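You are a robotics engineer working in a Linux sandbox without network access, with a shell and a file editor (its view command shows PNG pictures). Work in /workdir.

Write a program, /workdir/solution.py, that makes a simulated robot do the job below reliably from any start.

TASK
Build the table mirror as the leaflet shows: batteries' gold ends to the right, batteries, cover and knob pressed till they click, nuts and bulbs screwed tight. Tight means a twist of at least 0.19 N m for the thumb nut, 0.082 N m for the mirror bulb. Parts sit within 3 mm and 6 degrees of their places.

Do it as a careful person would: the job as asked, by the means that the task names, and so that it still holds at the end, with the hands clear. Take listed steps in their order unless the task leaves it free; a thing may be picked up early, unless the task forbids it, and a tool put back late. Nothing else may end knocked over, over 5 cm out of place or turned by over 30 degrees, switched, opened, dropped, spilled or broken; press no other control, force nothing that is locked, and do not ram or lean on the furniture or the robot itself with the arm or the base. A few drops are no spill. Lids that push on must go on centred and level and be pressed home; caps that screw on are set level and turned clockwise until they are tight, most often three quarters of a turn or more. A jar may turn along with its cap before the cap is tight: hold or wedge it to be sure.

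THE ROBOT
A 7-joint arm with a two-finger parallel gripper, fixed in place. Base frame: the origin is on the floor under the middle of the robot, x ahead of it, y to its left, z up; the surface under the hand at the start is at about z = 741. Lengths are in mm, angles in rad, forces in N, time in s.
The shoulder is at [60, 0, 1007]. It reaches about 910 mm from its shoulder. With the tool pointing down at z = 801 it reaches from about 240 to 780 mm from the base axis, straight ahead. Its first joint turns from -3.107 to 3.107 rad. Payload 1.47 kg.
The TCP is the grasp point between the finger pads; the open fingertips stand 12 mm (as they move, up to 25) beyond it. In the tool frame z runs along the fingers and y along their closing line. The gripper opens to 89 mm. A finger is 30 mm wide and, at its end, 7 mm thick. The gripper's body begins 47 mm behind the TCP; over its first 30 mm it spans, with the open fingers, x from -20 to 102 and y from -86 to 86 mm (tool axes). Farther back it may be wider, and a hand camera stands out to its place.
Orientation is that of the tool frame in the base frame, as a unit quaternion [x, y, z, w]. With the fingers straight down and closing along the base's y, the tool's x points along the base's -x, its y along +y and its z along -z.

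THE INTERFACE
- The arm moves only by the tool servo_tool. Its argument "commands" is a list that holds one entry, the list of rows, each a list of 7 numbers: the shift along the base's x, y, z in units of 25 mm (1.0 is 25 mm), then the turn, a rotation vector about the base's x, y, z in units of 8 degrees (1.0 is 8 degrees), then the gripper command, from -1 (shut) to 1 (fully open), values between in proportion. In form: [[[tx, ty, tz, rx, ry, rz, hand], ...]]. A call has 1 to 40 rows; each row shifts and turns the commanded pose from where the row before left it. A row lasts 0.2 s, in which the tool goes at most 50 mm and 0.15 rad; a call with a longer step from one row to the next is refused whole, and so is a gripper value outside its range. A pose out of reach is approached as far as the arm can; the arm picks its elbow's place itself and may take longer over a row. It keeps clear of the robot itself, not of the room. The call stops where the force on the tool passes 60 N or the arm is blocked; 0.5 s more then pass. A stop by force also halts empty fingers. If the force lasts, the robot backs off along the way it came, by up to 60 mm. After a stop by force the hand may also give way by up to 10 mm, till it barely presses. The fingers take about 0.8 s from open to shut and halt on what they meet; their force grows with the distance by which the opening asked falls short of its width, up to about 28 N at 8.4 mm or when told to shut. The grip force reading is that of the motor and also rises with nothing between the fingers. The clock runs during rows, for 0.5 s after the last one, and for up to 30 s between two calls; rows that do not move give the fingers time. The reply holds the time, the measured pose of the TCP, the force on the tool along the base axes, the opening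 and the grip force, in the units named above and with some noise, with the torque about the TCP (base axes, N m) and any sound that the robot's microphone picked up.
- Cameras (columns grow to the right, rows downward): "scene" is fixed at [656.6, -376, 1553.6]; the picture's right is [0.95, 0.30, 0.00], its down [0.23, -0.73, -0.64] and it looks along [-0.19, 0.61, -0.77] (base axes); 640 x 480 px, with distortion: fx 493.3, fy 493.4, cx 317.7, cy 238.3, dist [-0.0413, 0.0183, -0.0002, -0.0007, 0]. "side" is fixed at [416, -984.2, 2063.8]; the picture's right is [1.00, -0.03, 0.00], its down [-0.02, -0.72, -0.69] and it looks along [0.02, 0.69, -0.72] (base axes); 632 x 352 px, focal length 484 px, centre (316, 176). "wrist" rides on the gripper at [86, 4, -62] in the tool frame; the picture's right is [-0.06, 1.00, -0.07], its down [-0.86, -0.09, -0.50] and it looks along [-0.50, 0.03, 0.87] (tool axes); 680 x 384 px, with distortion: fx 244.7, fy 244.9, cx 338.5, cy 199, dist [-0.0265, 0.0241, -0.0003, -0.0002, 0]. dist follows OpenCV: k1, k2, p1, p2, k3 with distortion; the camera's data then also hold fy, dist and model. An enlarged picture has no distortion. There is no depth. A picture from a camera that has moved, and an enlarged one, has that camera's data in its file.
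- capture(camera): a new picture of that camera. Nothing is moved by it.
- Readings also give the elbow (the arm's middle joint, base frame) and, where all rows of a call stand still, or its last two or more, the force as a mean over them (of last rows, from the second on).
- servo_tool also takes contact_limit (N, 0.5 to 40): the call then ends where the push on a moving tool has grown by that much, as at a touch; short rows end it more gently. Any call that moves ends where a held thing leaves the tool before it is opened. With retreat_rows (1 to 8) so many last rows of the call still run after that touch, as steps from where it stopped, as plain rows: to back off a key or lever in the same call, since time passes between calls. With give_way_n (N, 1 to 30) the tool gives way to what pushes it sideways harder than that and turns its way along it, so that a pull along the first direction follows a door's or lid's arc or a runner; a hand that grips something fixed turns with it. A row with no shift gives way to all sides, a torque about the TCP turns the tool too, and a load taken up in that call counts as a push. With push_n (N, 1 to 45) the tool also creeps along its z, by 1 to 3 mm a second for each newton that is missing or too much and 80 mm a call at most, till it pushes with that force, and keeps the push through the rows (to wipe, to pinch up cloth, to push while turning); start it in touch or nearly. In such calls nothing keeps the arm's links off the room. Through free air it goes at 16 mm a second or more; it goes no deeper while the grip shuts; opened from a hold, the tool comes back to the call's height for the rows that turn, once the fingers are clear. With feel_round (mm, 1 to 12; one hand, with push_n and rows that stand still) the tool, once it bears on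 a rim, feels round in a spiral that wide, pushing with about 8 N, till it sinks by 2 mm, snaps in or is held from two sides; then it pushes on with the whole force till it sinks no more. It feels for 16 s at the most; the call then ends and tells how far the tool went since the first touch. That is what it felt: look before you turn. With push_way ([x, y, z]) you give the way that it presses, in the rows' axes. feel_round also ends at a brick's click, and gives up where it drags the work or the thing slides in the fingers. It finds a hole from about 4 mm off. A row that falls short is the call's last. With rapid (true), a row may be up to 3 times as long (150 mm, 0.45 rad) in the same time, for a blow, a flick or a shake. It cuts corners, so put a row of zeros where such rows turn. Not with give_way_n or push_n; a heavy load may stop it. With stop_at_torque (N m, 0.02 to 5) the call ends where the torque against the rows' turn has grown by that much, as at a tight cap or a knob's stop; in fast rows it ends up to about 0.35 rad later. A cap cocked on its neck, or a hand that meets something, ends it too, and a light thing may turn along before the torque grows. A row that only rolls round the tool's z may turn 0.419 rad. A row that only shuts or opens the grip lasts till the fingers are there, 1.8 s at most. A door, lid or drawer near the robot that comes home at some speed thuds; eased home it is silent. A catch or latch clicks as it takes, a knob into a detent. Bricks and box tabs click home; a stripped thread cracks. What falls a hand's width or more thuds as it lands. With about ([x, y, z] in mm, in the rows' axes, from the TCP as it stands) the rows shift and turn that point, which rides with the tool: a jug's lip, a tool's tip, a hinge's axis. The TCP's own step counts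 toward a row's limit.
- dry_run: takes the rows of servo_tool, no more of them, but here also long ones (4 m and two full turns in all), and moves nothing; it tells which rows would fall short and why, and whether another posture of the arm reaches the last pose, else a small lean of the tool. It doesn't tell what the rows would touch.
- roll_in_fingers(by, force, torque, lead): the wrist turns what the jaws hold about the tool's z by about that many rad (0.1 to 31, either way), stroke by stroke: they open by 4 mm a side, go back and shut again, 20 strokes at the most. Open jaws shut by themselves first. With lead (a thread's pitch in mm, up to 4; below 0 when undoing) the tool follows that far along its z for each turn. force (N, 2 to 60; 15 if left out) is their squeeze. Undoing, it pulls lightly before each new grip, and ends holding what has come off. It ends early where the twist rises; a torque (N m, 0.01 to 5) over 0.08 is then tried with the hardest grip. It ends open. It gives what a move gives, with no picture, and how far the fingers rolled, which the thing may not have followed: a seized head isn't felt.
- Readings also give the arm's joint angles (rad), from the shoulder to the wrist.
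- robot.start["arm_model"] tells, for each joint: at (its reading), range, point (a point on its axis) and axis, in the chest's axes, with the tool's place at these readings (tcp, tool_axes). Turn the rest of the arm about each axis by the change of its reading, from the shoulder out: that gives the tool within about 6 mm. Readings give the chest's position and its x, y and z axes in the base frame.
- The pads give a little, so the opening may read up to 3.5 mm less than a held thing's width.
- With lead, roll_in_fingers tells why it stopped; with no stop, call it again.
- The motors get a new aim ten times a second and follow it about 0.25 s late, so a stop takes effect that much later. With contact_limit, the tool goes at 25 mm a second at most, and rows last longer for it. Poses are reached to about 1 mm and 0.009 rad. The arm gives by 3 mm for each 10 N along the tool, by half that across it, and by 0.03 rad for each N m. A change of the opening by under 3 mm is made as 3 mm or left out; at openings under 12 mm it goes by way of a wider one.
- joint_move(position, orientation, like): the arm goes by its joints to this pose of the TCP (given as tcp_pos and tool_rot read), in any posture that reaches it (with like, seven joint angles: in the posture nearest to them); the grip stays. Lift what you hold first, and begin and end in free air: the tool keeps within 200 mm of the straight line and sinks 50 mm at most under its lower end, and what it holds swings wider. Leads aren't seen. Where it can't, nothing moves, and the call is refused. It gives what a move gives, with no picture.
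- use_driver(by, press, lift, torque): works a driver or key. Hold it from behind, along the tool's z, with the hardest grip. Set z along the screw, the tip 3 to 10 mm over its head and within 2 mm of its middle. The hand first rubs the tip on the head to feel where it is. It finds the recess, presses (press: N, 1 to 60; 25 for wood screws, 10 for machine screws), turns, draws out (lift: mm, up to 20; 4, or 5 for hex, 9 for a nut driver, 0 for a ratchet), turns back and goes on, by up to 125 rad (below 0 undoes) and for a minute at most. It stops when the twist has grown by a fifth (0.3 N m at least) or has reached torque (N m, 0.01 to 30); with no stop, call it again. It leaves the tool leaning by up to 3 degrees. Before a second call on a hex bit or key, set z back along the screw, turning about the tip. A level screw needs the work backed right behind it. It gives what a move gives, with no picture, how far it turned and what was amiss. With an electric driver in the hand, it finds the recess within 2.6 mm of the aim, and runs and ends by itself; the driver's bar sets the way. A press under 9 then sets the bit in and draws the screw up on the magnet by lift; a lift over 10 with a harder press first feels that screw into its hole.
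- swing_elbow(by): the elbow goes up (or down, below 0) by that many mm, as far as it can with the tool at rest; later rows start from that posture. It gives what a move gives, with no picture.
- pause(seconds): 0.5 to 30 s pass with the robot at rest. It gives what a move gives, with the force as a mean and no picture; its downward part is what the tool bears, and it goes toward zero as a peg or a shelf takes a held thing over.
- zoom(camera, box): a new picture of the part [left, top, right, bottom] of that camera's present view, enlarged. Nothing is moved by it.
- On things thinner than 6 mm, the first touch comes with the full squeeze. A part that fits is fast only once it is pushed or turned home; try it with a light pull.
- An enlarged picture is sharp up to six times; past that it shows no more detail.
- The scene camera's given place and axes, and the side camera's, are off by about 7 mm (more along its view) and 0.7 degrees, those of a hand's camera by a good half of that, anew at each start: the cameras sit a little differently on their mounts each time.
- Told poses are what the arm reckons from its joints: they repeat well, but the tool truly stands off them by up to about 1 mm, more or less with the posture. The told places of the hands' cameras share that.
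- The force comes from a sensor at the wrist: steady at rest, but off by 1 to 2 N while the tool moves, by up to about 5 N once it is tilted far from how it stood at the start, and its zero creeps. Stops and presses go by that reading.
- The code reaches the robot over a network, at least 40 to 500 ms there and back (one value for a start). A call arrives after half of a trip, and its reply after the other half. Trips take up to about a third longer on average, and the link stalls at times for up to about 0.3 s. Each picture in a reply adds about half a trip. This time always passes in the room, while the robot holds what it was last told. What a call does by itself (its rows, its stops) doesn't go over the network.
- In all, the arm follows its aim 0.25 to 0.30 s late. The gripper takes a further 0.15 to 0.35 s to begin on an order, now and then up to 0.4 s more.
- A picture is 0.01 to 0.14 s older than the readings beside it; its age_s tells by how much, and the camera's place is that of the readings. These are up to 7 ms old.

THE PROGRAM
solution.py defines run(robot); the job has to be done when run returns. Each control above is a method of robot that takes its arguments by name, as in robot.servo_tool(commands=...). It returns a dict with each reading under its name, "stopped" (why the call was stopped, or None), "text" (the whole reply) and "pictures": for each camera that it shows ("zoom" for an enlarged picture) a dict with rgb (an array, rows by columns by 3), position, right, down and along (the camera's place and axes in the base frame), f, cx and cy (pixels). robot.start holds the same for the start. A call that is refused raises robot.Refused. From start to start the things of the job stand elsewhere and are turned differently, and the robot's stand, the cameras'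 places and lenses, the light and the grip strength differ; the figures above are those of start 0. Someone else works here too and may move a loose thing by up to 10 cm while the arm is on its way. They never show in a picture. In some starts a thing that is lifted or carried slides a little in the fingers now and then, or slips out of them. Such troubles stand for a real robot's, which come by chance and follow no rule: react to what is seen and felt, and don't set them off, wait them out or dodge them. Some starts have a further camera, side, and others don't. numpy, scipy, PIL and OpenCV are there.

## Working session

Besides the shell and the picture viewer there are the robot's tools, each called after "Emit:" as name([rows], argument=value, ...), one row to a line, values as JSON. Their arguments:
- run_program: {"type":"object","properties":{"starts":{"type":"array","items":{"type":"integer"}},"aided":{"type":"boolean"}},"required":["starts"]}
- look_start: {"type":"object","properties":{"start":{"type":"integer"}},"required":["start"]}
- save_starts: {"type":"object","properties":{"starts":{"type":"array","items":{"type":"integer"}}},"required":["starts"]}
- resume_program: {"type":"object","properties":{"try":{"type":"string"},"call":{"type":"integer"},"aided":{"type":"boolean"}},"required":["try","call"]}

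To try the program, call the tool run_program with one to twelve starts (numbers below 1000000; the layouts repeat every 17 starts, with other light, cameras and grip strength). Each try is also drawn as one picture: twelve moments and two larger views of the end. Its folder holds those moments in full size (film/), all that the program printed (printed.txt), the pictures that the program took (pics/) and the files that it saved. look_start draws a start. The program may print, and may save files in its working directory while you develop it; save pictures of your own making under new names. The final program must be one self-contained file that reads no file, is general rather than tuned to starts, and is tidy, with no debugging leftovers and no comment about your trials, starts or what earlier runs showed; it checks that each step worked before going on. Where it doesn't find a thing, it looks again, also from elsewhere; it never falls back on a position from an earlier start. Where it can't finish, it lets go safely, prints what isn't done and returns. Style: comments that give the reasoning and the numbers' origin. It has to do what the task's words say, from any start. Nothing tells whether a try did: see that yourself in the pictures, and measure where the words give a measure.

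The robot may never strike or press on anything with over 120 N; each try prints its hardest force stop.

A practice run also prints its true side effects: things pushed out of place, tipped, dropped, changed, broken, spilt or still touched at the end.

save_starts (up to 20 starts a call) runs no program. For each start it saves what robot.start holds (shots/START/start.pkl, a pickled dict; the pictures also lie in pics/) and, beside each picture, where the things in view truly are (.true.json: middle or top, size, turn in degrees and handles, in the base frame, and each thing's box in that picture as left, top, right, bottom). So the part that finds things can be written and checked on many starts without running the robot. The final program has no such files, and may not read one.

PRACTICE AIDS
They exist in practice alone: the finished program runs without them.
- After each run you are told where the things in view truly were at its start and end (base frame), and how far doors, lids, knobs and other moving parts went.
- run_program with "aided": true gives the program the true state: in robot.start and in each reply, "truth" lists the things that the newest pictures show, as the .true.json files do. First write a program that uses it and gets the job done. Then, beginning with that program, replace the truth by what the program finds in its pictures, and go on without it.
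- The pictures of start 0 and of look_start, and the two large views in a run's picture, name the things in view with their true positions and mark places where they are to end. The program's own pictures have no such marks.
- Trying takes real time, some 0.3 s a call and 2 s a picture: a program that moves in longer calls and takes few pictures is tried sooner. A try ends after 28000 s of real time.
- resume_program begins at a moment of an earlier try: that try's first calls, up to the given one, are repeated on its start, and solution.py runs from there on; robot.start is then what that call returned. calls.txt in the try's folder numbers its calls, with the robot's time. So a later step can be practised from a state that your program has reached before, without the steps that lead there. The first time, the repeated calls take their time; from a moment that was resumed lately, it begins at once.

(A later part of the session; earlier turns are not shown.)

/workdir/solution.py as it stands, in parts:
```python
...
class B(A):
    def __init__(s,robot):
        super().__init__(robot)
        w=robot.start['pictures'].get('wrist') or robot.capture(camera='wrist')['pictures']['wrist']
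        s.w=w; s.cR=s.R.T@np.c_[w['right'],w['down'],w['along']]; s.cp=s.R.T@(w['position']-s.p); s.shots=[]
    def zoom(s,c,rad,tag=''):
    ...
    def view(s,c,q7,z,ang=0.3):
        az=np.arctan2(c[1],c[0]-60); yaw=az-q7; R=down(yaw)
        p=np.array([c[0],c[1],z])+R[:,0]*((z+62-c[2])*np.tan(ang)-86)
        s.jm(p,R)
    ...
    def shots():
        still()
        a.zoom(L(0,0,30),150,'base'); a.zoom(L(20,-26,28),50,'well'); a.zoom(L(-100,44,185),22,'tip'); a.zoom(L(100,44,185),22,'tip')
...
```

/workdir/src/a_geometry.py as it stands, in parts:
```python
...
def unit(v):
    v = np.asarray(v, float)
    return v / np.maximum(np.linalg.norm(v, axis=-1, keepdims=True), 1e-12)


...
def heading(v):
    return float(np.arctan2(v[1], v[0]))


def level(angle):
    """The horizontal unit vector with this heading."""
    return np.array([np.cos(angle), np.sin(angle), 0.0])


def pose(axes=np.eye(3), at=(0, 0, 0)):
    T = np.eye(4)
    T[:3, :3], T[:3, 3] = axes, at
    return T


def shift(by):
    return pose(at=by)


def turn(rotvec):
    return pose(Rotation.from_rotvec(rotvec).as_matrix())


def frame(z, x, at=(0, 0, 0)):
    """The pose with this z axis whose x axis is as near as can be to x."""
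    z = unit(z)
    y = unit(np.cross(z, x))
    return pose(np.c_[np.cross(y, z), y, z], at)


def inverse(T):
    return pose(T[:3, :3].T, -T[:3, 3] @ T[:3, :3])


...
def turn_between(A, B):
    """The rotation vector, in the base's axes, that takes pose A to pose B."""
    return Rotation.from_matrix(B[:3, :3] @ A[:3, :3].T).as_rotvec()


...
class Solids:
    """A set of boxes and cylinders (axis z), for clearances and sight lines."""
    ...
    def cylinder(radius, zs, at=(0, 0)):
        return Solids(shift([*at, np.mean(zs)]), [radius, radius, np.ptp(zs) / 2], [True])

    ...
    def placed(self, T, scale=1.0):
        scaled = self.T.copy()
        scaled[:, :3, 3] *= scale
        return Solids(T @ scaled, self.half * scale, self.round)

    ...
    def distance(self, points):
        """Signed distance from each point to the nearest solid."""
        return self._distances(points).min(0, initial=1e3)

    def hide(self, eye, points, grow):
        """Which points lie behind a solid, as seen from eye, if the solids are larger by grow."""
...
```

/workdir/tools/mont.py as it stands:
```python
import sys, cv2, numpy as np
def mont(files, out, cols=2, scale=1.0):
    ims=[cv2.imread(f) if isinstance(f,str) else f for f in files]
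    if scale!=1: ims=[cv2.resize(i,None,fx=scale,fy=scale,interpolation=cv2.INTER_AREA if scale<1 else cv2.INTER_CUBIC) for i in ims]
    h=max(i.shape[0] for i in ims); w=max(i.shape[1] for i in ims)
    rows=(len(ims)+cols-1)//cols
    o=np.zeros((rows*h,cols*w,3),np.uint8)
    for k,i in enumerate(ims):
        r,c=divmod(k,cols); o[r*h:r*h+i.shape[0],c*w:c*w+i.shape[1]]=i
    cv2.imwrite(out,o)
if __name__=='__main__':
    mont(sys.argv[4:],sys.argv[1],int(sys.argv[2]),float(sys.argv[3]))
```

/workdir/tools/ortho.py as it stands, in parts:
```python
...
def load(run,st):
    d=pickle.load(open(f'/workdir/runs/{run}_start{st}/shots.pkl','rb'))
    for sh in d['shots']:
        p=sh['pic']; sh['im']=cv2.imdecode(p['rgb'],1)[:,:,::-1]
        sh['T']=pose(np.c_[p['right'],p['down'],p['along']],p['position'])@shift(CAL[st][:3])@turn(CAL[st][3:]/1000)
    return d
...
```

View /workdir/tmp/a.png

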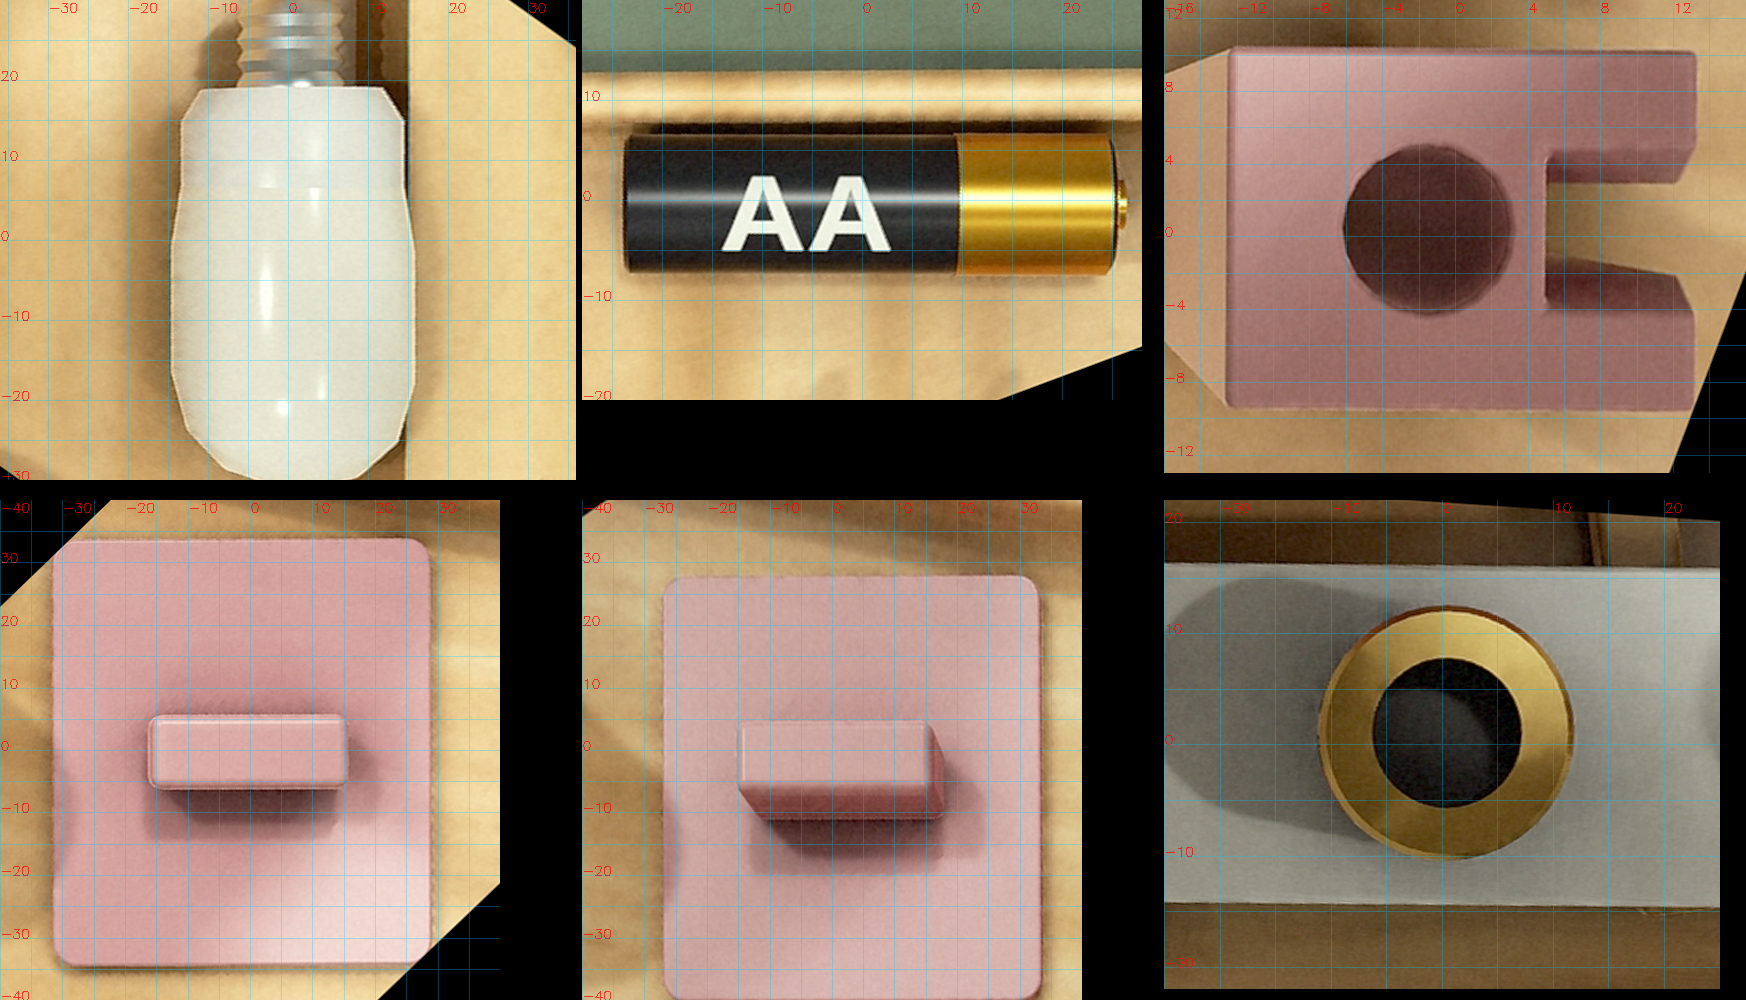

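View /workdir/tmp/b.png

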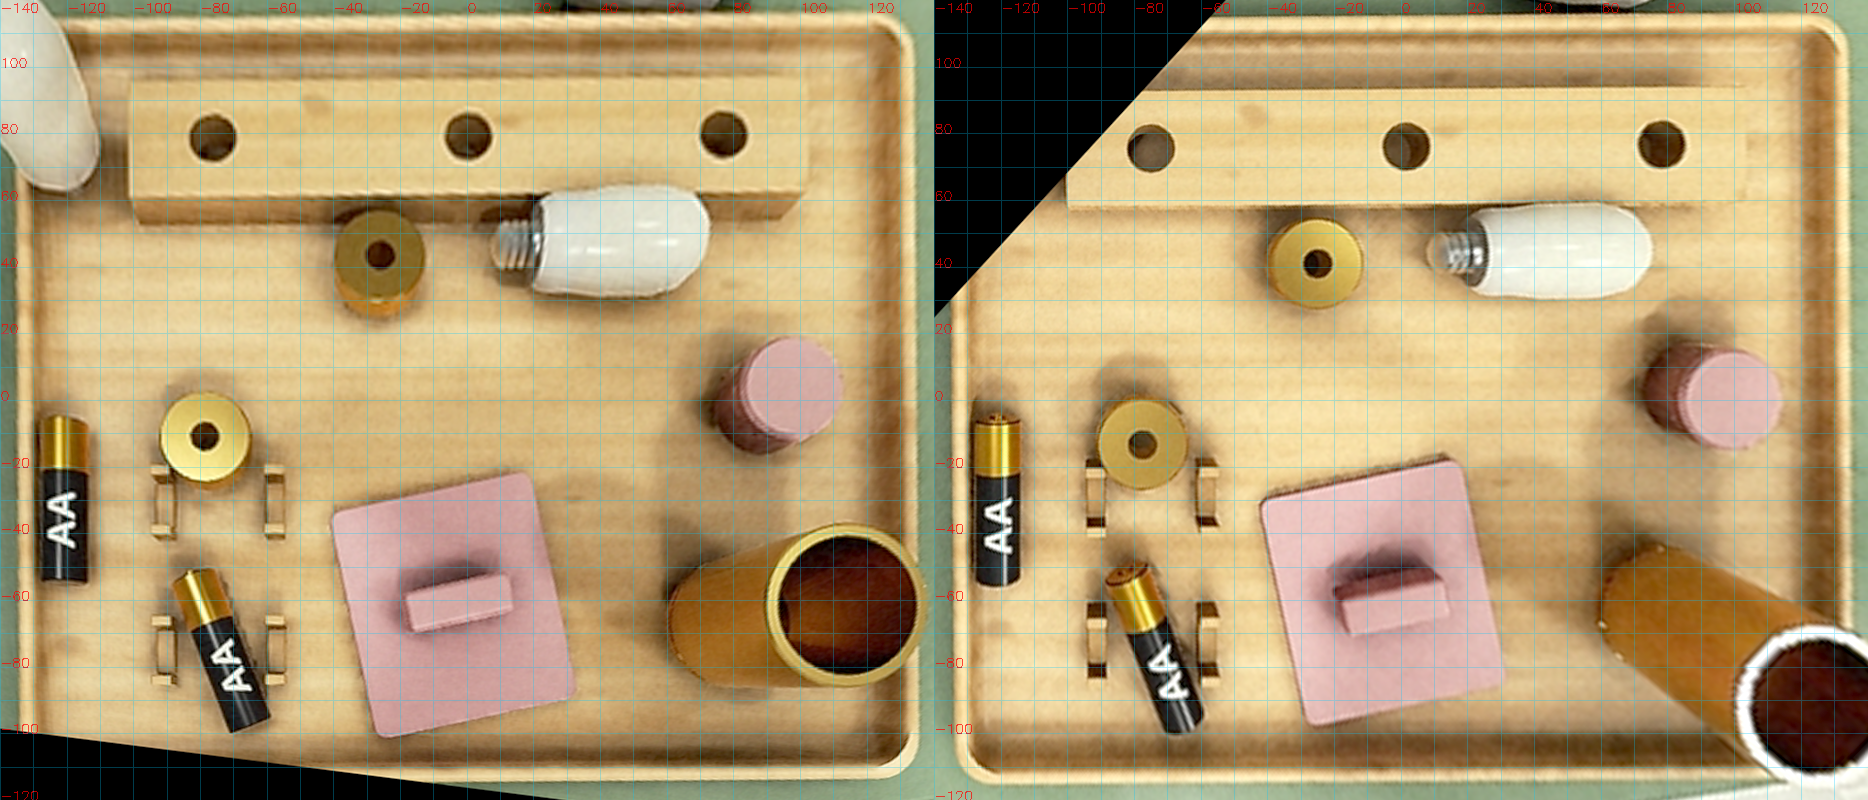

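```bash
cd /workdir
cat > src/b_vision.py <<'EOF'
# ---------------------------------------------------------------------------
# Seeing: every pose is measured by laying a model's edges on the pictures.
# ---------------------------------------------------------------------------

ANY, WHITE, PINK, WARM, DARK, RED, GREEN, STEEL, GLASS = range(9)


def above(value, limit, width):
    """A soft step from 0 to 1 at limit."""
    return 0.5 + 0.5 * np.tanh((value - limit) / width)


def likeness(rgb, colour):
    """How well white-balanced pixels match a colour, from 0 to 1.

    Ratios of channels are used, since the exposure changes with every picture.
    As (log r/g, log g/b) the table is near (-0.28, 0.32), wood (0.2, 0.55),
    brass (0.2, 0.9) and the pink plastic (0.3 to 0.7, 0).
    """
    log = np.log(np.maximum(rgb, 0) + 6)
    a, b, value = log[..., 0] - log[..., 1], log[..., 1] - log[..., 2], rgb.max(-1)
    if colour == WHITE:
        return above(0.13, np.abs(a - 0.01), 0.04) * above(0.22, np.abs(b), 0.06) * above(value, 70, 20)
    if colour == PINK:
        return above(a, 0.11, 0.04) * above(0.42 * a + 0.06, b, 0.06) * above(value, 40, 12)
    if colour == WARM:
        return above(b, np.maximum(0.42 * a + 0.1, 0.26), 0.06) * above(a, -0.04, 0.05)
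    if colour == DARK:
        return above(75, value, 20) * above(0.3, b, 0.1) * above(0.2, np.abs(a), 0.07)
    if colour == RED:
        return above(a, 0.6, 0.2) * above(0.5 * a, b, 0.1)
    if colour == GREEN:
        return above(-0.11, a, 0.04) * above(b, 0.1, 0.05)
    if colour == STEEL:
        return above(a, -0.14, 0.06)
    if colour == GLASS:
        return above(0.09, b, 0.04) * above(0.05, a, 0.04) * above(value, 70, 20)
    return np.ones(rgb.shape[:-1], np.float32)


class Lens:
    """What is known of the wrist camera: its seat on the tool and its colour cast."""

    def __init__(self, told_seat):
        self.told_seat = told_seat
        self.seat = told_seat.copy()
        self.balance = np.ones(3, np.float32)


def camera_pose(picture):
    axes = np.c_[picture["right"], picture["down"], picture["along"]]
    return pose(Rotation.from_matrix(axes).as_matrix(), picture["position"])


class View:
    """An enlarged, and therefore undistorted, picture of the wrist camera."""

    def __init__(self, picture, lens, width):
        self.lens, self.width, self.f = lens, width, picture["f"]
        self.rgb = cv2.GaussianBlur(np.float32(picture["rgb"]), (0, 0), 0.8)
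        self.size = np.array(self.rgb.shape[1::-1])
        self.centre = np.array([picture["cx"], picture["cy"]]) - 0.5    # pixel centres at whole numbers
        self.told = camera_pose(picture)

    @property
    def tool(self):
        return self.told @ inverse(self.lens.told_seat)

    @property
    def T(self):
        return self.tool @ self.lens.seat

    @property
    def eye(self):
        return self.T[:3, 3]

    def project(self, points):
        q = put(inverse(self.T), points)
        return self.f * q[..., :2] / np.maximum(q[..., 2:], 1) + self.centre

    def holds(self, uv, margin=1):
        return ((uv >= margin) & (uv < self.size - 1 - margin)).all(-1)

    def on_plane(self, uv, height):
        """Where the sight lines through these pixels meet a horizontal plane."""
        xy = (np.asarray(uv, float) - self.centre) / self.f
        rays = np.concatenate([xy, np.ones_like(xy[..., :1])], -1) @ self.T[:3, :3].T
        return self.eye + rays * (height - self.eye[2]) / np.minimum(rays[..., 2:], -0.05)

    def colours(self, uv):
        """White-balanced colours at a two-dimensional array of pixel places."""
        return cv2.remap(self.rgb, np.float32(uv), None, cv2.INTER_LINEAR,
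                         borderMode=cv2.BORDER_REPLICATE) * self.lens.balance

    def hand(self):
        return hand_solids(self.width, with_camera=False).placed(self.tool)


class Shape:
    """A thing's model at the nominal size: its solids and the edges that show.

    An edge has the normals of its two faces. It is an outline where just one of
    them faces the camera and a crease where both do. A mark (paint, a hole's
    rim) has its face's normal and the way from its colour outwards.
    """

    def __init__(self):
        self.solids = Solids()
        self.lines, self.rings, self.cones = [], [], []

    def line(self, a, b, first, second, colour, mark=False):
        self.lines.append((np.array(a, float), np.array(b, float), first, second, colour, mark))

    def block(self, xs, ys, zs, colour=None, corner=0.0, solid=True):
        """A box; with rounded corners its upright edges are left out."""
        if solid:
            self.solids += Solids.box(xs, ys, zs)
        if colour is None:
            return
        span = np.array([xs, ys, zs], float)
        for k in range(2 if corner else 3):
            i, j = (k + 1) % 3, (k + 2) % 3
            for p, q in itertools.product((0, 1), repeat=2):
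                ends = np.zeros((2, 3))
                ends[:, i], ends[:, j], ends[:, k] = span[i, p], span[j, q], span[k] + [corner, -corner]
                self.line(*ends, np.eye(3)[i] * (2 * p - 1), np.eye(3)[j] * (2 * q - 1), colour)

    def patch(self, xs, ys, z, colour):
        """A rectangular mark on a face that looks up."""
        for k in (0, 1):
            self.line((xs[k], ys[0], z), (xs[k], ys[1], z), Z, X * (2 * k - 1), colour, True)
            self.line((xs[0], ys[k], z), (xs[1], ys[k], z), Z, Y * (2 * k - 1), colour, True)

    def hole(self, radius, z, at=(0, 0)):
        self.rings.append((np.array([*at, z], float), radius, (0, 1), (1, 0), ANY, True))

    def lathe(self, profile, colour, at=(0, 0), smooth=False, solid=True):
        """A turned body; its profile lists (radius, z) from the foot up."""
        profile = np.array(profile, float)
        normals = unit(np.diff(profile, axis=0) @ [[0, -1], [1, 0]])
        normals = np.r_[[[0, -1]], normals, [[0, 1]]]
        for k, (radius, z) in enumerate(profile):
            if radius:
                self.rings.append((np.array([*at, z]), radius, *normals[k:k + 2], colour, None if smooth else False))
        for low, high, normal in zip(profile, profile[1:], normals[1:]):
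            if high[1] > low[1]:
                self.cones.append((np.array([*at, 0.0]), low, high, normal, colour))
                if solid:
                    self.solids += Solids.cylinder((low[0] + high[0]) / 2, (low[1], high[1]), at)

    def edges(self, eye, step):
        """Points on the edges that face eye, with tangent, outward way, colour and weight."""
        found = []

        def add(points, tangents, first, second, colour, mark):
            sight = unit(eye - points)
            one, two = (sight * first).sum(1), (sight * second).sum(1)
            crease = (one > 0.05) & (two > 0.05) & (mark is False)
            keep = one > 0.2 if mark else crease | ((one > 0) != (two > 0))
            rows = np.zeros((len(points), 11))
            rows[:, :3], rows[:, 3:6], rows[:, 6:9] = points, tangents, second if mark else first + second
            rows[:, 9], rows[:, 10] = np.where(crease, ANY, colour), np.where(crease, 0.4, 1)
            found.append(rows[keep])

        def along(a, b):
            count = max(1, int(np.linalg.norm(b - a) / step))
            return a + (np.arange(count)[:, None] + 0.5) / count * (b - a)

        for a, b, *rest in self.lines:
            add(along(a, b), unit(b - a), *rest)
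        for centre, radius, first, second, *rest in self.rings:
            angles = np.linspace(0, 2 * np.pi, max(12, int(6.3 * radius / step)), endpoint=False)
            out = np.c_[np.cos(angles), np.sin(angles), 0 * angles]
            add(centre + radius * out, np.cross(Z, out), out * first[0] + Z * first[1],
                out * second[0] + Z * second[1], *rest)
        for foot, low, high, normal, colour in self.cones:
            # A cone's outline lies where its normal is square to the sight line.
            e = eye - foot
            cosine = (normal[0] * low[0] - normal[1] * (e[2] - low[1])) / (normal[0] * np.hypot(*e[:2]) + 1e-9)
            for side in (-1, 1) if abs(cosine) < 0.98 else ():
                out = level(heading(e) + side * np.arccos(cosine))
                a, b = foot + out * low[0] + Z * low[1], foot + out * high[0] + Z * high[1]
                add(along(a, b), unit(b - a), unit(eye - a), out * normal[0] + Z * normal[1], colour, True)
        return np.concatenate(found)


class Thing:
    """A thing of some kind, with its pose and size factor."""

    def __init__(self, kind, T, scale):
        self.kind, self.shape, self.T, self.scale = kind, SHAPES[kind], T, scale

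    def at(self, *point):
        """A point given in the nominal model's axes, in the base frame."""
        return put(self.T, np.array(point, float) * self.scale)

    def solids(self):
        return self.shape.solids.placed(self.T, self.scale)

    def moved(self, T):
        return Thing(self.kind, T, self.scale)


def all_solids(things):
    return sum((thing.solids() for thing in things), Solids())


class Edges:
    """A thing's visible edge points in one view, each with the picture's edges near it."""

    def __init__(self, thing, view, reach, others):
        self.view = view
        eye = view.eye
        own = thing.solids()
        mm_per_px = max(own.distance([eye])[0], 40) / view.f
        rows = thing.shape.edges(put(inverse(thing.T), eye) / thing.scale, 5 * mm_per_px)
        rows = rows[view.holds(view.project(put(thing.T, rows[:, :3] * thing.scale)), 4)]
        rows = rows[::len(rows) // 700 + 1]
        points = put(thing.T, rows[:, :3] * thing.scale)
        # Edge points lie on their own solids: they are tested from a little way off them.
        lifted = points + 0.8 * unit(rows[:, 6:9]) @ thing.T[:3, :3].T + 2 * unit(eye - points)
        seen = ~(own.hide(eye, lifted, -0.4) | others.hide(eye, lifted, 0.2) | view.hand().hide(eye, points, 1.2))
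        rows, points = rows[seen], points[seen]
        self.model, self.weight, self.count = rows[:, :3], rows[:, 10], len(rows)
        if not self.count:
            return
        self.uv = view.project(points)
        tangent = unit(view.project(points + 0.1 * rows[:, 3:6] @ thing.T[:3, :3].T) - self.uv)
        outward = view.project(points + 0.1 * rows[:, 6:9] @ thing.T[:3, :3].T) - self.uv
        self.normal = tangent @ [[0, -1], [1, 0]]
        self.normal *= np.where((self.normal * outward).sum(1) < 0, -1, 1)[:, None]
        self.mm = put(inverse(view.T), points)[:, 2] / view.f
        self._search(tangent, rows[:, 9].astype(int), int(np.clip(reach / np.median(self.mm), 3, 60)))

    def _search(self, tangent, colours, reach):
        """Rate each colour step along the normals, the more if the right colour ends there."""
        ticks = np.arange(-reach - 3, reach + 4)
        uv = self.uv[:, None] + ticks[:, None] * self.normal[:, None]
        rgb = sum(self.view.colours(uv + k * tangent[:, None]) for k in (-1.5, 0, 1.5)) / 3
        slope = np.sqrt(rgb[:, 2:] + 8) - np.sqrt(rgb[:, :-2] + 8)
        grey = slope.mean(2, keepdims=True)
        step = np.linalg.norm(grey + 3 * (slope - grey), axis=2)    # a shadow changes the grey alone
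        left, middle, right = step[:, 1:-3], step[:, 2:-2], step[:, 3:-1]
        peak = (middle >= left) & (middle > right) & (middle > 0.3) & self.view.holds(uv[:, 3:-3])
        self.offset = ticks[3:-3] + 0.5 * (right - left) / np.maximum(2 * middle - left - right, 1e-6) * peak
        self.rating = peak * middle / (middle + 1.2)
        for colour in set(colours) - {ANY}:
            match = likeness(rgb[colours == colour], colour)
            self.rating[colours == colour] *= (0.08 + 0.92 * match[:, 1:-5]) * (1 - 0.75 * match[:, 5:-1])
        self.rating[colours == ANY] *= 0.7

    def compare(self, thing, spread):
        """Each point's miss in mm from its likeliest edge, that edge's rating, and the way of the miss."""
        T = self.view.T
        q = put(inverse(T) @ thing.T, self.model * thing.scale)
        now = ((self.view.f * q[:, :2] / q[:, 2:] + self.view.centre - self.uv) * self.normal).sum(1)
        miss = (self.offset - now[:, None]) * self.mm[:, None]
        rating = self.rating * np.exp(-0.5 * (miss / np.maximum(spread, 0.8 * self.mm)[:, None]) ** 2)
        best = np.arange(self.count), rating.argmax(1)
        way = np.c_[self.normal, -(self.normal * q[:, :2]).sum(1) / q[:, 2]] @ T[:3, :3].T
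        return miss[best], rating[best], way


def fit(thing, views, reach, slide, tilt, others=Solids(), pivot=(0, 0, 0), resize=0.0, reseat=False):
    """Move a thing till its edges lie on those of the views; return the share that do.

    reach is how far off it may be. slide and tilt are how sure its pose is
    beforehand along and about its own axes (standard deviations, at pivot),
    resize the same for its size. With reseat the camera's seat is fitted too:
    it is told to about 5 mm and 0.008 rad.
    """
    lens = views[0].lens
    doubt = np.r_[np.ones(3) * slide, np.ones(3) * tilt, resize, np.repeat([5, 0.008], 3) * reseat]
    gone, pivot, share = np.zeros(13), np.array(pivot, float), 0.0
    for search in (reach, max(reach / 3, 0.9), 0.9)[:3 if reach > 2.7 else 2]:
        sets = [edges for view in views if (edges := Edges(thing, view, search, others)).count > 3]
        if not sets:
            return 0.0
        for spread in np.maximum(search * np.array([0.6, 0.5, 0.4, 0.3, 0.22, 0.22]), 0.25):
            normal_matrix, pull = np.eye(13), -gone
            for edges in sets:
                miss, rating, way = edges.compare(thing, spread)
                own, arm = way @ thing.T[:3, :3], (edges.model - pivot) * thing.scale
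                seen = way @ edges.view.T[:3, :3]
                sight = put(inverse(edges.view.T) @ thing.T, edges.model * thing.scale)
                J = np.c_[own, np.cross(arm, own), (arm * own).sum(1), -seen, -np.cross(sight, seen)] * doubt
                # Errors of neighbouring points go together: a view counts as 40 points at the most.
                error = np.maximum(spread, edges.mm) / 2
                weight = rating * edges.weight * min(1, 40 / edges.count) / error ** 2
                normal_matrix += J.T @ (J * weight[:, None])
                pull = pull + J.T @ (miss * weight)
            change = np.linalg.solve(normal_matrix, pull)
            gone += change
            change *= doubt
            thing.T = thing.T @ shift(pivot * thing.scale + change[:3]) @ turn(change[3:6])
            thing.scale *= 1 + change[6]
            thing.T = thing.T @ shift(-pivot * thing.scale)
            lens.seat = lens.seat @ shift(change[7:10]) @ turn(change[10:])
        met = sum((edges.weight * np.minimum(edges.compare(thing, 0.45)[1] / 0.2, 1)).sum() for edges in sets)
        share = met / sum(edges.weight.sum() for edges in sets)
    return float(share)
EOF
cat > src/c_shapes.py <<'EOF'
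# ---------------------------------------------------------------------------
# Models. The kit's measures are those of the leaflet's plan view and of
# close-ups, for a base 260 mm long; all parts share one size factor.
# ---------------------------------------------------------------------------

DECK = 31.0                   # the base's top face
ROD_X, ROD_Y, ROD_TOP = 100.0, 44.0, 192.0
WELL_Y, CELL_PITCH = -25.4, 28.0
PLUS_X = 42.0                 # the red marks, at the batteries' gold ends
CUP_AT, KNOB_AT = (-85.0, -30.0), (85.0, -30.0)
SHAFT_TOP = 43.0
PILLAR_TOP, PANE_TOP = 130.0, 124.0
BAR_TOP, SOCKET_TOP, SOCKET_PITCH = 13.0, 29.0, 52.0
NUT_TOP, KNOB_TOP, CUP_TOP, COVER_TOP, BULB_TOP = 14.0, 17.0, 55.0, 14.0, 62.0
CELL_RADIUS, CELL_HALF, BULB_RADIUS = 7.0, 24.3, 14.0
TRAY_FLOOR, RIM_TOP, RACK_TOP = 5.0, 16.0, 20.0


def base_shape():
    shape = Shape()
    shape.block((-130, 130), (-70, 70), (0, DECK), WHITE, corner=14, solid=False)
    wx, wy = 26.5, (WELL_Y - 30.8, WELL_Y + 30.8)
    for xs, ys in (((-130, -wx), (-70, 70)), ((wx, 130), (-70, 70)), ((-wx, wx), (-70, wy[0])), ((-wx, wx), (wy[1], 70))):
        shape.block(xs, ys, (0, DECK))
    shape.block((-wx, wx), wy, (0, 10))
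    for k, side in enumerate((-1, 1)):
        shape.line((side * wx, wy[0], DECK), (side * wx, wy[1], DECK), Z, -side * X, ANY)
        shape.line((-wx, wy[k], DECK), (wx, wy[k], DECK), Z, -side * Y, ANY)
        y = WELL_Y + side * CELL_PITCH / 2
        for a, b in ((3.2, 0.6), (0.6, 3.2)):
            shape.patch((PLUS_X - a, PLUS_X + a), (y - b, y + b), DECK, RED)
        shape.lathe([(4, DECK + 6), (4, ROD_TOP - 1.5), (2.8, ROD_TOP)], STEEL, (side * ROD_X, ROD_Y), smooth=True)
        xs = sorted((side * 84.3, side * 112))
        shape.patch(xs, (ROD_Y - 10.6, ROD_Y + 10.6), DECK + 4.5, ANY)
    shape.hole(20.6, DECK + 7, CUP_AT)
    shape.hole(23.5, DECK + 7, CUP_AT)
    shape.lathe([(3, DECK), (3, SHAFT_TOP - 1), (2.2, SHAFT_TOP)], ANY, KNOB_AT)
    return shape


def turned_shape(profile, colour, bore=0.0, smooth=False):
    shape = Shape()
    shape.lathe(profile, colour, smooth=smooth)
    if bore:
        shape.hole(bore, profile[-1][1])
    return shape


def battery_shape():
    """Its z runs from the middle to the gold end."""
    shape = Shape()
    shape.lathe([(CELL_RADIUS, -CELL_HALF), (CELL_RADIUS, 9.3)], DARK, smooth=True)
    shape.rings.pop()
    shape.rings.append((9.3 * Z, CELL_RADIUS, (1, 0), (0, 1), DARK, True))
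    shape.lathe([(CELL_RADIUS, 9.3), (CELL_RADIUS, CELL_HALF)], ANY, smooth=True)
    shape.rings.pop(-2)
    return shape


def cover_shape():
    shape = Shape()
    shape.block((-32, 32), (-36, 36), (0, 2.4), PINK, corner=4)
    shape.block((-16, 16), (-6, 6), (2.4, COVER_TOP), ANY, corner=2)
    return shape


def pillar_shape():
    """Its z is the bore's axis and its x points out of the groove."""
    shape = Shape()
    shape.block((-11, 15), (-10, 10), (0, PILLAR_TOP), PINK)
    shape.lines = [line for line in shape.lines if not (line[0][0] == line[1][0] == 15 and line[0][1] != line[1][1])]
    for side in (-1, 1):
        shape.line((15, side * 4.2, PILLAR_TOP), (15, side * 10, PILLAR_TOP), X, Z, PINK)
        shape.line((15, side * 2.6, 0), (15, side * 10, 0), X, -Z, PINK)
        shape.line((15, side * 2.6, 0), (15, side * 2.6, PILLAR_TOP - 8), X, side * Y, ANY, True)
    shape.hole(4.7, PILLAR_TOP)
    return shape


def pane_shape():
    """Its faces mirror the room, so only the bluish rims are of use."""
    shape = Shape()
    shape.block((-91.5, 91.5), (-2, 2), (0, PANE_TOP))
    shape.patch((-91.5, 91.5), (-2, 2), PANE_TOP, GLASS)
    for x, y in itertools.product((-1, 1), repeat=2):
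        shape.line((91.5 * x, 2 * y, 0), (91.5 * x, 2 * y, PANE_TOP), x * X, y * Y, ANY)
    return shape


def bar_shape():
    shape = Shape()
    shape.block((-118, 118), (-16, 16), (0, BAR_TOP), WHITE)
    for side in (-1, 1):
        shape.hole(4.8, BAR_TOP, (side * ROD_X, 0))
    for k in (-1, 0, 1):
        shape.lathe([(11.5, BAR_TOP), (11.5, SOCKET_TOP - 0.7), (10.8, SOCKET_TOP)], ANY, (k * SOCKET_PITCH, 0))
        shape.hole(6.8, SOCKET_TOP, (k * SOCKET_PITCH, 0))
    return shape


def tray_shape(fittings):
    shape = Shape()
    shape.block((-135, 135), (-115, 115), (0, RIM_TOP), WARM, corner=14, solid=False)
    shape.block((-135, 135), (-115, 115), (0, TRAY_FLOOR))
    for side in (-1, 1):
        shape.block(sorted((side * 130, side * 135)), (-115, 115), (0, RIM_TOP))
        shape.block((-135, 135), sorted((side * 110, side * 115)), (0, RIM_TOP))
    if fittings:
        shape.block((-100, 100), (58, 92), (TRAY_FLOOR, RACK_TOP), ANY)
        for x, y in itertools.product((-92, -58), (-30, -75)):
            shape.block((x - 3, x + 3), (y - 7.5, y + 7.5), (TRAY_FLOOR, 9))
            for side in (-9, 9):
                shape.block((x - 3, x + 3), (y + side - 1.5, y + side + 1.5), (TRAY_FLOOR, 12.5), ANY)
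    return shape


SHAPES = {
    "base": base_shape(), "battery": battery_shape(), "cover": cover_shape(), "pillar": pillar_shape(),
    "pane": pane_shape(), "bar": bar_shape(), "tray": tray_shape(False), "fitted tray": tray_shape(True),
    "nut": turned_shape([(13.5, 0), (13.5, NUT_TOP - 0.7), (12.8, NUT_TOP)], ANY, 4.3),
    "knob": turned_shape([(15, 0), (15, KNOB_TOP - 1), (14, KNOB_TOP)], PINK),
    "cup": turned_shape([(20, 0), (20, CUP_TOP - 0.5), (19.5, CUP_TOP)], ANY, 17),
    "bulb": turned_shape([(11.5, 12.5), (14, 16.5), (14, 24.5), (15.2, 33), (15.2, 49), (13, 55.5), (8, 60.5),
                          (0, 63)], WHITE, smooth=True),
}
SHAPES["bulb"].lathe([(5, 0), (6.3, 2), (6.3, 12.5)], ANY, smooth=True)


def fingertip(width):
    """How far the fingertips stand beyond the TCP: they swing on links of 55 mm."""
    return float(np.sqrt(55.0 ** 2 - (width / 2 - 8.9) ** 2) - 30.0)


def hand_solids(width, with_camera=True):
    """The hand in the tool's axes: finger plates, their ribs and links, the body and the camera."""
    tip, solids = fingertip(width), Solids()
    for side in (-1, 1):
        for x, inner, outer, back, front in ((16, 0, 7, 40, 0), (8, 7, 13.5, 42, 8), (13, 2, 17.5, 56, 40),
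                                             (6, 15, 33, 70, 50), (6, 30, 51 - width / 9, 90, 60)):
            ys = side * (width / 2 + inner), side * (width / 2 + outer)
            solids += Solids.box((-x, x), ys, (tip - back, tip - front))
    solids += Solids.box((-22, 31), (-52, 52), (-80, -47)) + Solids.box((-38, 38), (-52, 52), (-160, -80))
    if with_camera:
        solids += Solids.box((-56, -32), (-22, 22), (-122, -80)) + Solids.cylinder(45, (-260, -160))
        solids += Solids.box((73, 113), (-19, 19), (-102, -58)) + Solids.box((36, 80), (-7, 7), (-130, -88))
    return solids
EOF
cat > tools/dev.py <<'EOF'
"""loads src/*.py into this namespace, plus drawing helpers"""
import glob,pickle,sys,time,os
sys.path.insert(0,'/workdir/tools')
from mont import mont
for _f in sorted(glob.glob('/workdir/src/[a-y]_*.py')): exec(compile(open(_f).read(),_f,'exec'))
np.set_printoptions(precision=2,suppress=True,linewidth=170)
def load_shots(run,st,lens=None):
    d=pickle.load(open(f'/workdir/runs/{run}_start{st}/shots.pkl','rb'))
    if lens is None:
        rel=[inverse(pose(sh['R'],sh['p']))@camera_pose(sh['pic']) for sh in d['shots']]
        lens=Lens(pose(Rotation.from_matrix([r[:3,:3] for r in rel]).mean().as_matrix(),np.mean([r[:3,3] for r in rel],0)))
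    V=[]
    for sh in d['shots']:
        p=dict(sh['pic']); p['rgb']=cv2.imdecode(p['rgb'],1); v=View(p,lens,sh['width']); v.tag=sh['tag']; V.append(v)
    return d,lens,V
def draw(view,things,others=None,spread=0.45):
    im=np.clip(255*(view.rgb*view.lens.balance/255)**0.8,0,255).astype(np.uint8)[:,:,::-1].copy()
    for t in things:
        e=Edges(t,view,1.0,others if others is not None else all_solids([o for o in things if o is not t]))
        if not e.count: continue
        miss,r,_=e.compare(t,spread)
        for uv,k in zip(e.uv,r): cv2.circle(im,tuple(np.round(uv*4).astype(int)),4,(0,255,0) if k>0.12 else (0,0,255),-1,cv2.LINE_AA,2)
    return im
def truth_things(tr,s=None):
    s=s or tr[0]['size'][0]/260; out=[]
    for t in tr:
        k=t['name'].split()[-1]; yaw=np.radians(t['yaw']); c=np.array(t['centre']); T=frame(Z,level(yaw),[c[0],c[1],t['foot_top_z'][0]])
        if k=='leaflet': continue
        if k=='tray' and 'bulb' in t['name']: k='fitted tray'
        if k=='pillar': T=T@shift([-2*s,0,0])
        if k=='battery': T=frame(level(yaw),Z,c)
        if k=='bulb' and t['tilt']>45: T=frame(level(yaw-np.pi/2),Z,c)@shift([0,0,-31*s])
        out.append(Thing(k,T,s))
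    return out
EOF
cat > tmp/t1.py <<'EOF'
exec(open('/workdir/tools/dev.py').read())
R={}
for st in (0,1,6):
    d,lens,V=load_shots('005',st); th=truth_things(d['truth']); b=th[0]; T0=b.T.copy(); s0=b.scale
    v=V[0]; c=v.colours(v.project(put(b.T,np.array([[[x,y,31] for x in (-60,-40,40,60) for y in (-50,20,50)]])*b.scale)))[0]; c=np.median(c/c.mean(1,keepdims=True),0); lens.balance=np.float32(1/c)
    vs=[v for v in V if v.tag in('base','well','tip','low')]
    t0=time.time()
    sh=fit(b,[v for v in vs if v.tag=='base'],10,(5,5,0.3),(0.001,0.001,0.05),resize=0.02,reseat=True)
    sh=fit(b,vs,2,(5,5,0.3),(0.001,0.001,0.05),resize=0.02,reseat=True)
    dz=d['touch'][0][1][2]-24.3-b.at(0,0,31)[2]; b.T=shift([0,0,dz])@b.T; lens.seat=shift([0,0,-dz])@lens.seat
    D=inverse(lens.told_seat)@lens.seat
    print(st,c,sh,time.time()-t0,(inverse(T0)@b.T)[:3,3],turn_between(T0,b.T)*1000,b.scale,s0,'seat',D[:3,3],turn_between(np.eye(4),D)*1000,'dz',dz)
    R[st]=(lens.told_seat,lens.seat,lens.balance,b.T,b.scale)
    if st==0: mont([draw(v,[b]) for v in vs[4:10]],'tmp/a.png',3)
pickle.dump(R,open('tmp/cal1.pkl','wb'))
EOF
python3 tmp/t1.py
```

```text
0 [0.96 1.03 1.01] 0.8537904837593059 0.9490735530853271 [ 0.43 -0.15  0.14] [-0.34  0.53 -1.44] 0.9439350926311192 0.9461538461538461 seat [-0.33  0.47 -6.67] [-7.23 -2.95  8.9 ] dz -0.6664381091530913
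1 [1.07 0.96 0.97] 0.880614561218424 0.7445058822631836 [ 0.27  0.05 -0.05] [ 1.02  0.12 -5.29] 1.0790246063075128 1.0807692307692307 seat [2.4  1.48 6.3 ] [-5.71  6.81 -0.68] dz 0.37144189560990526
6 [1.02 1.03 0.94] 0.869849312707956 0.8835780620574951 [0.32 0.4  0.12] [ 0.46 -1.95 -0.69] 1.0541036964482162 1.0538461538461539 seat [ 2.84 -0.99 -1.74] [11.85  0.17 -2.15] dz 0.49601603792939386
```

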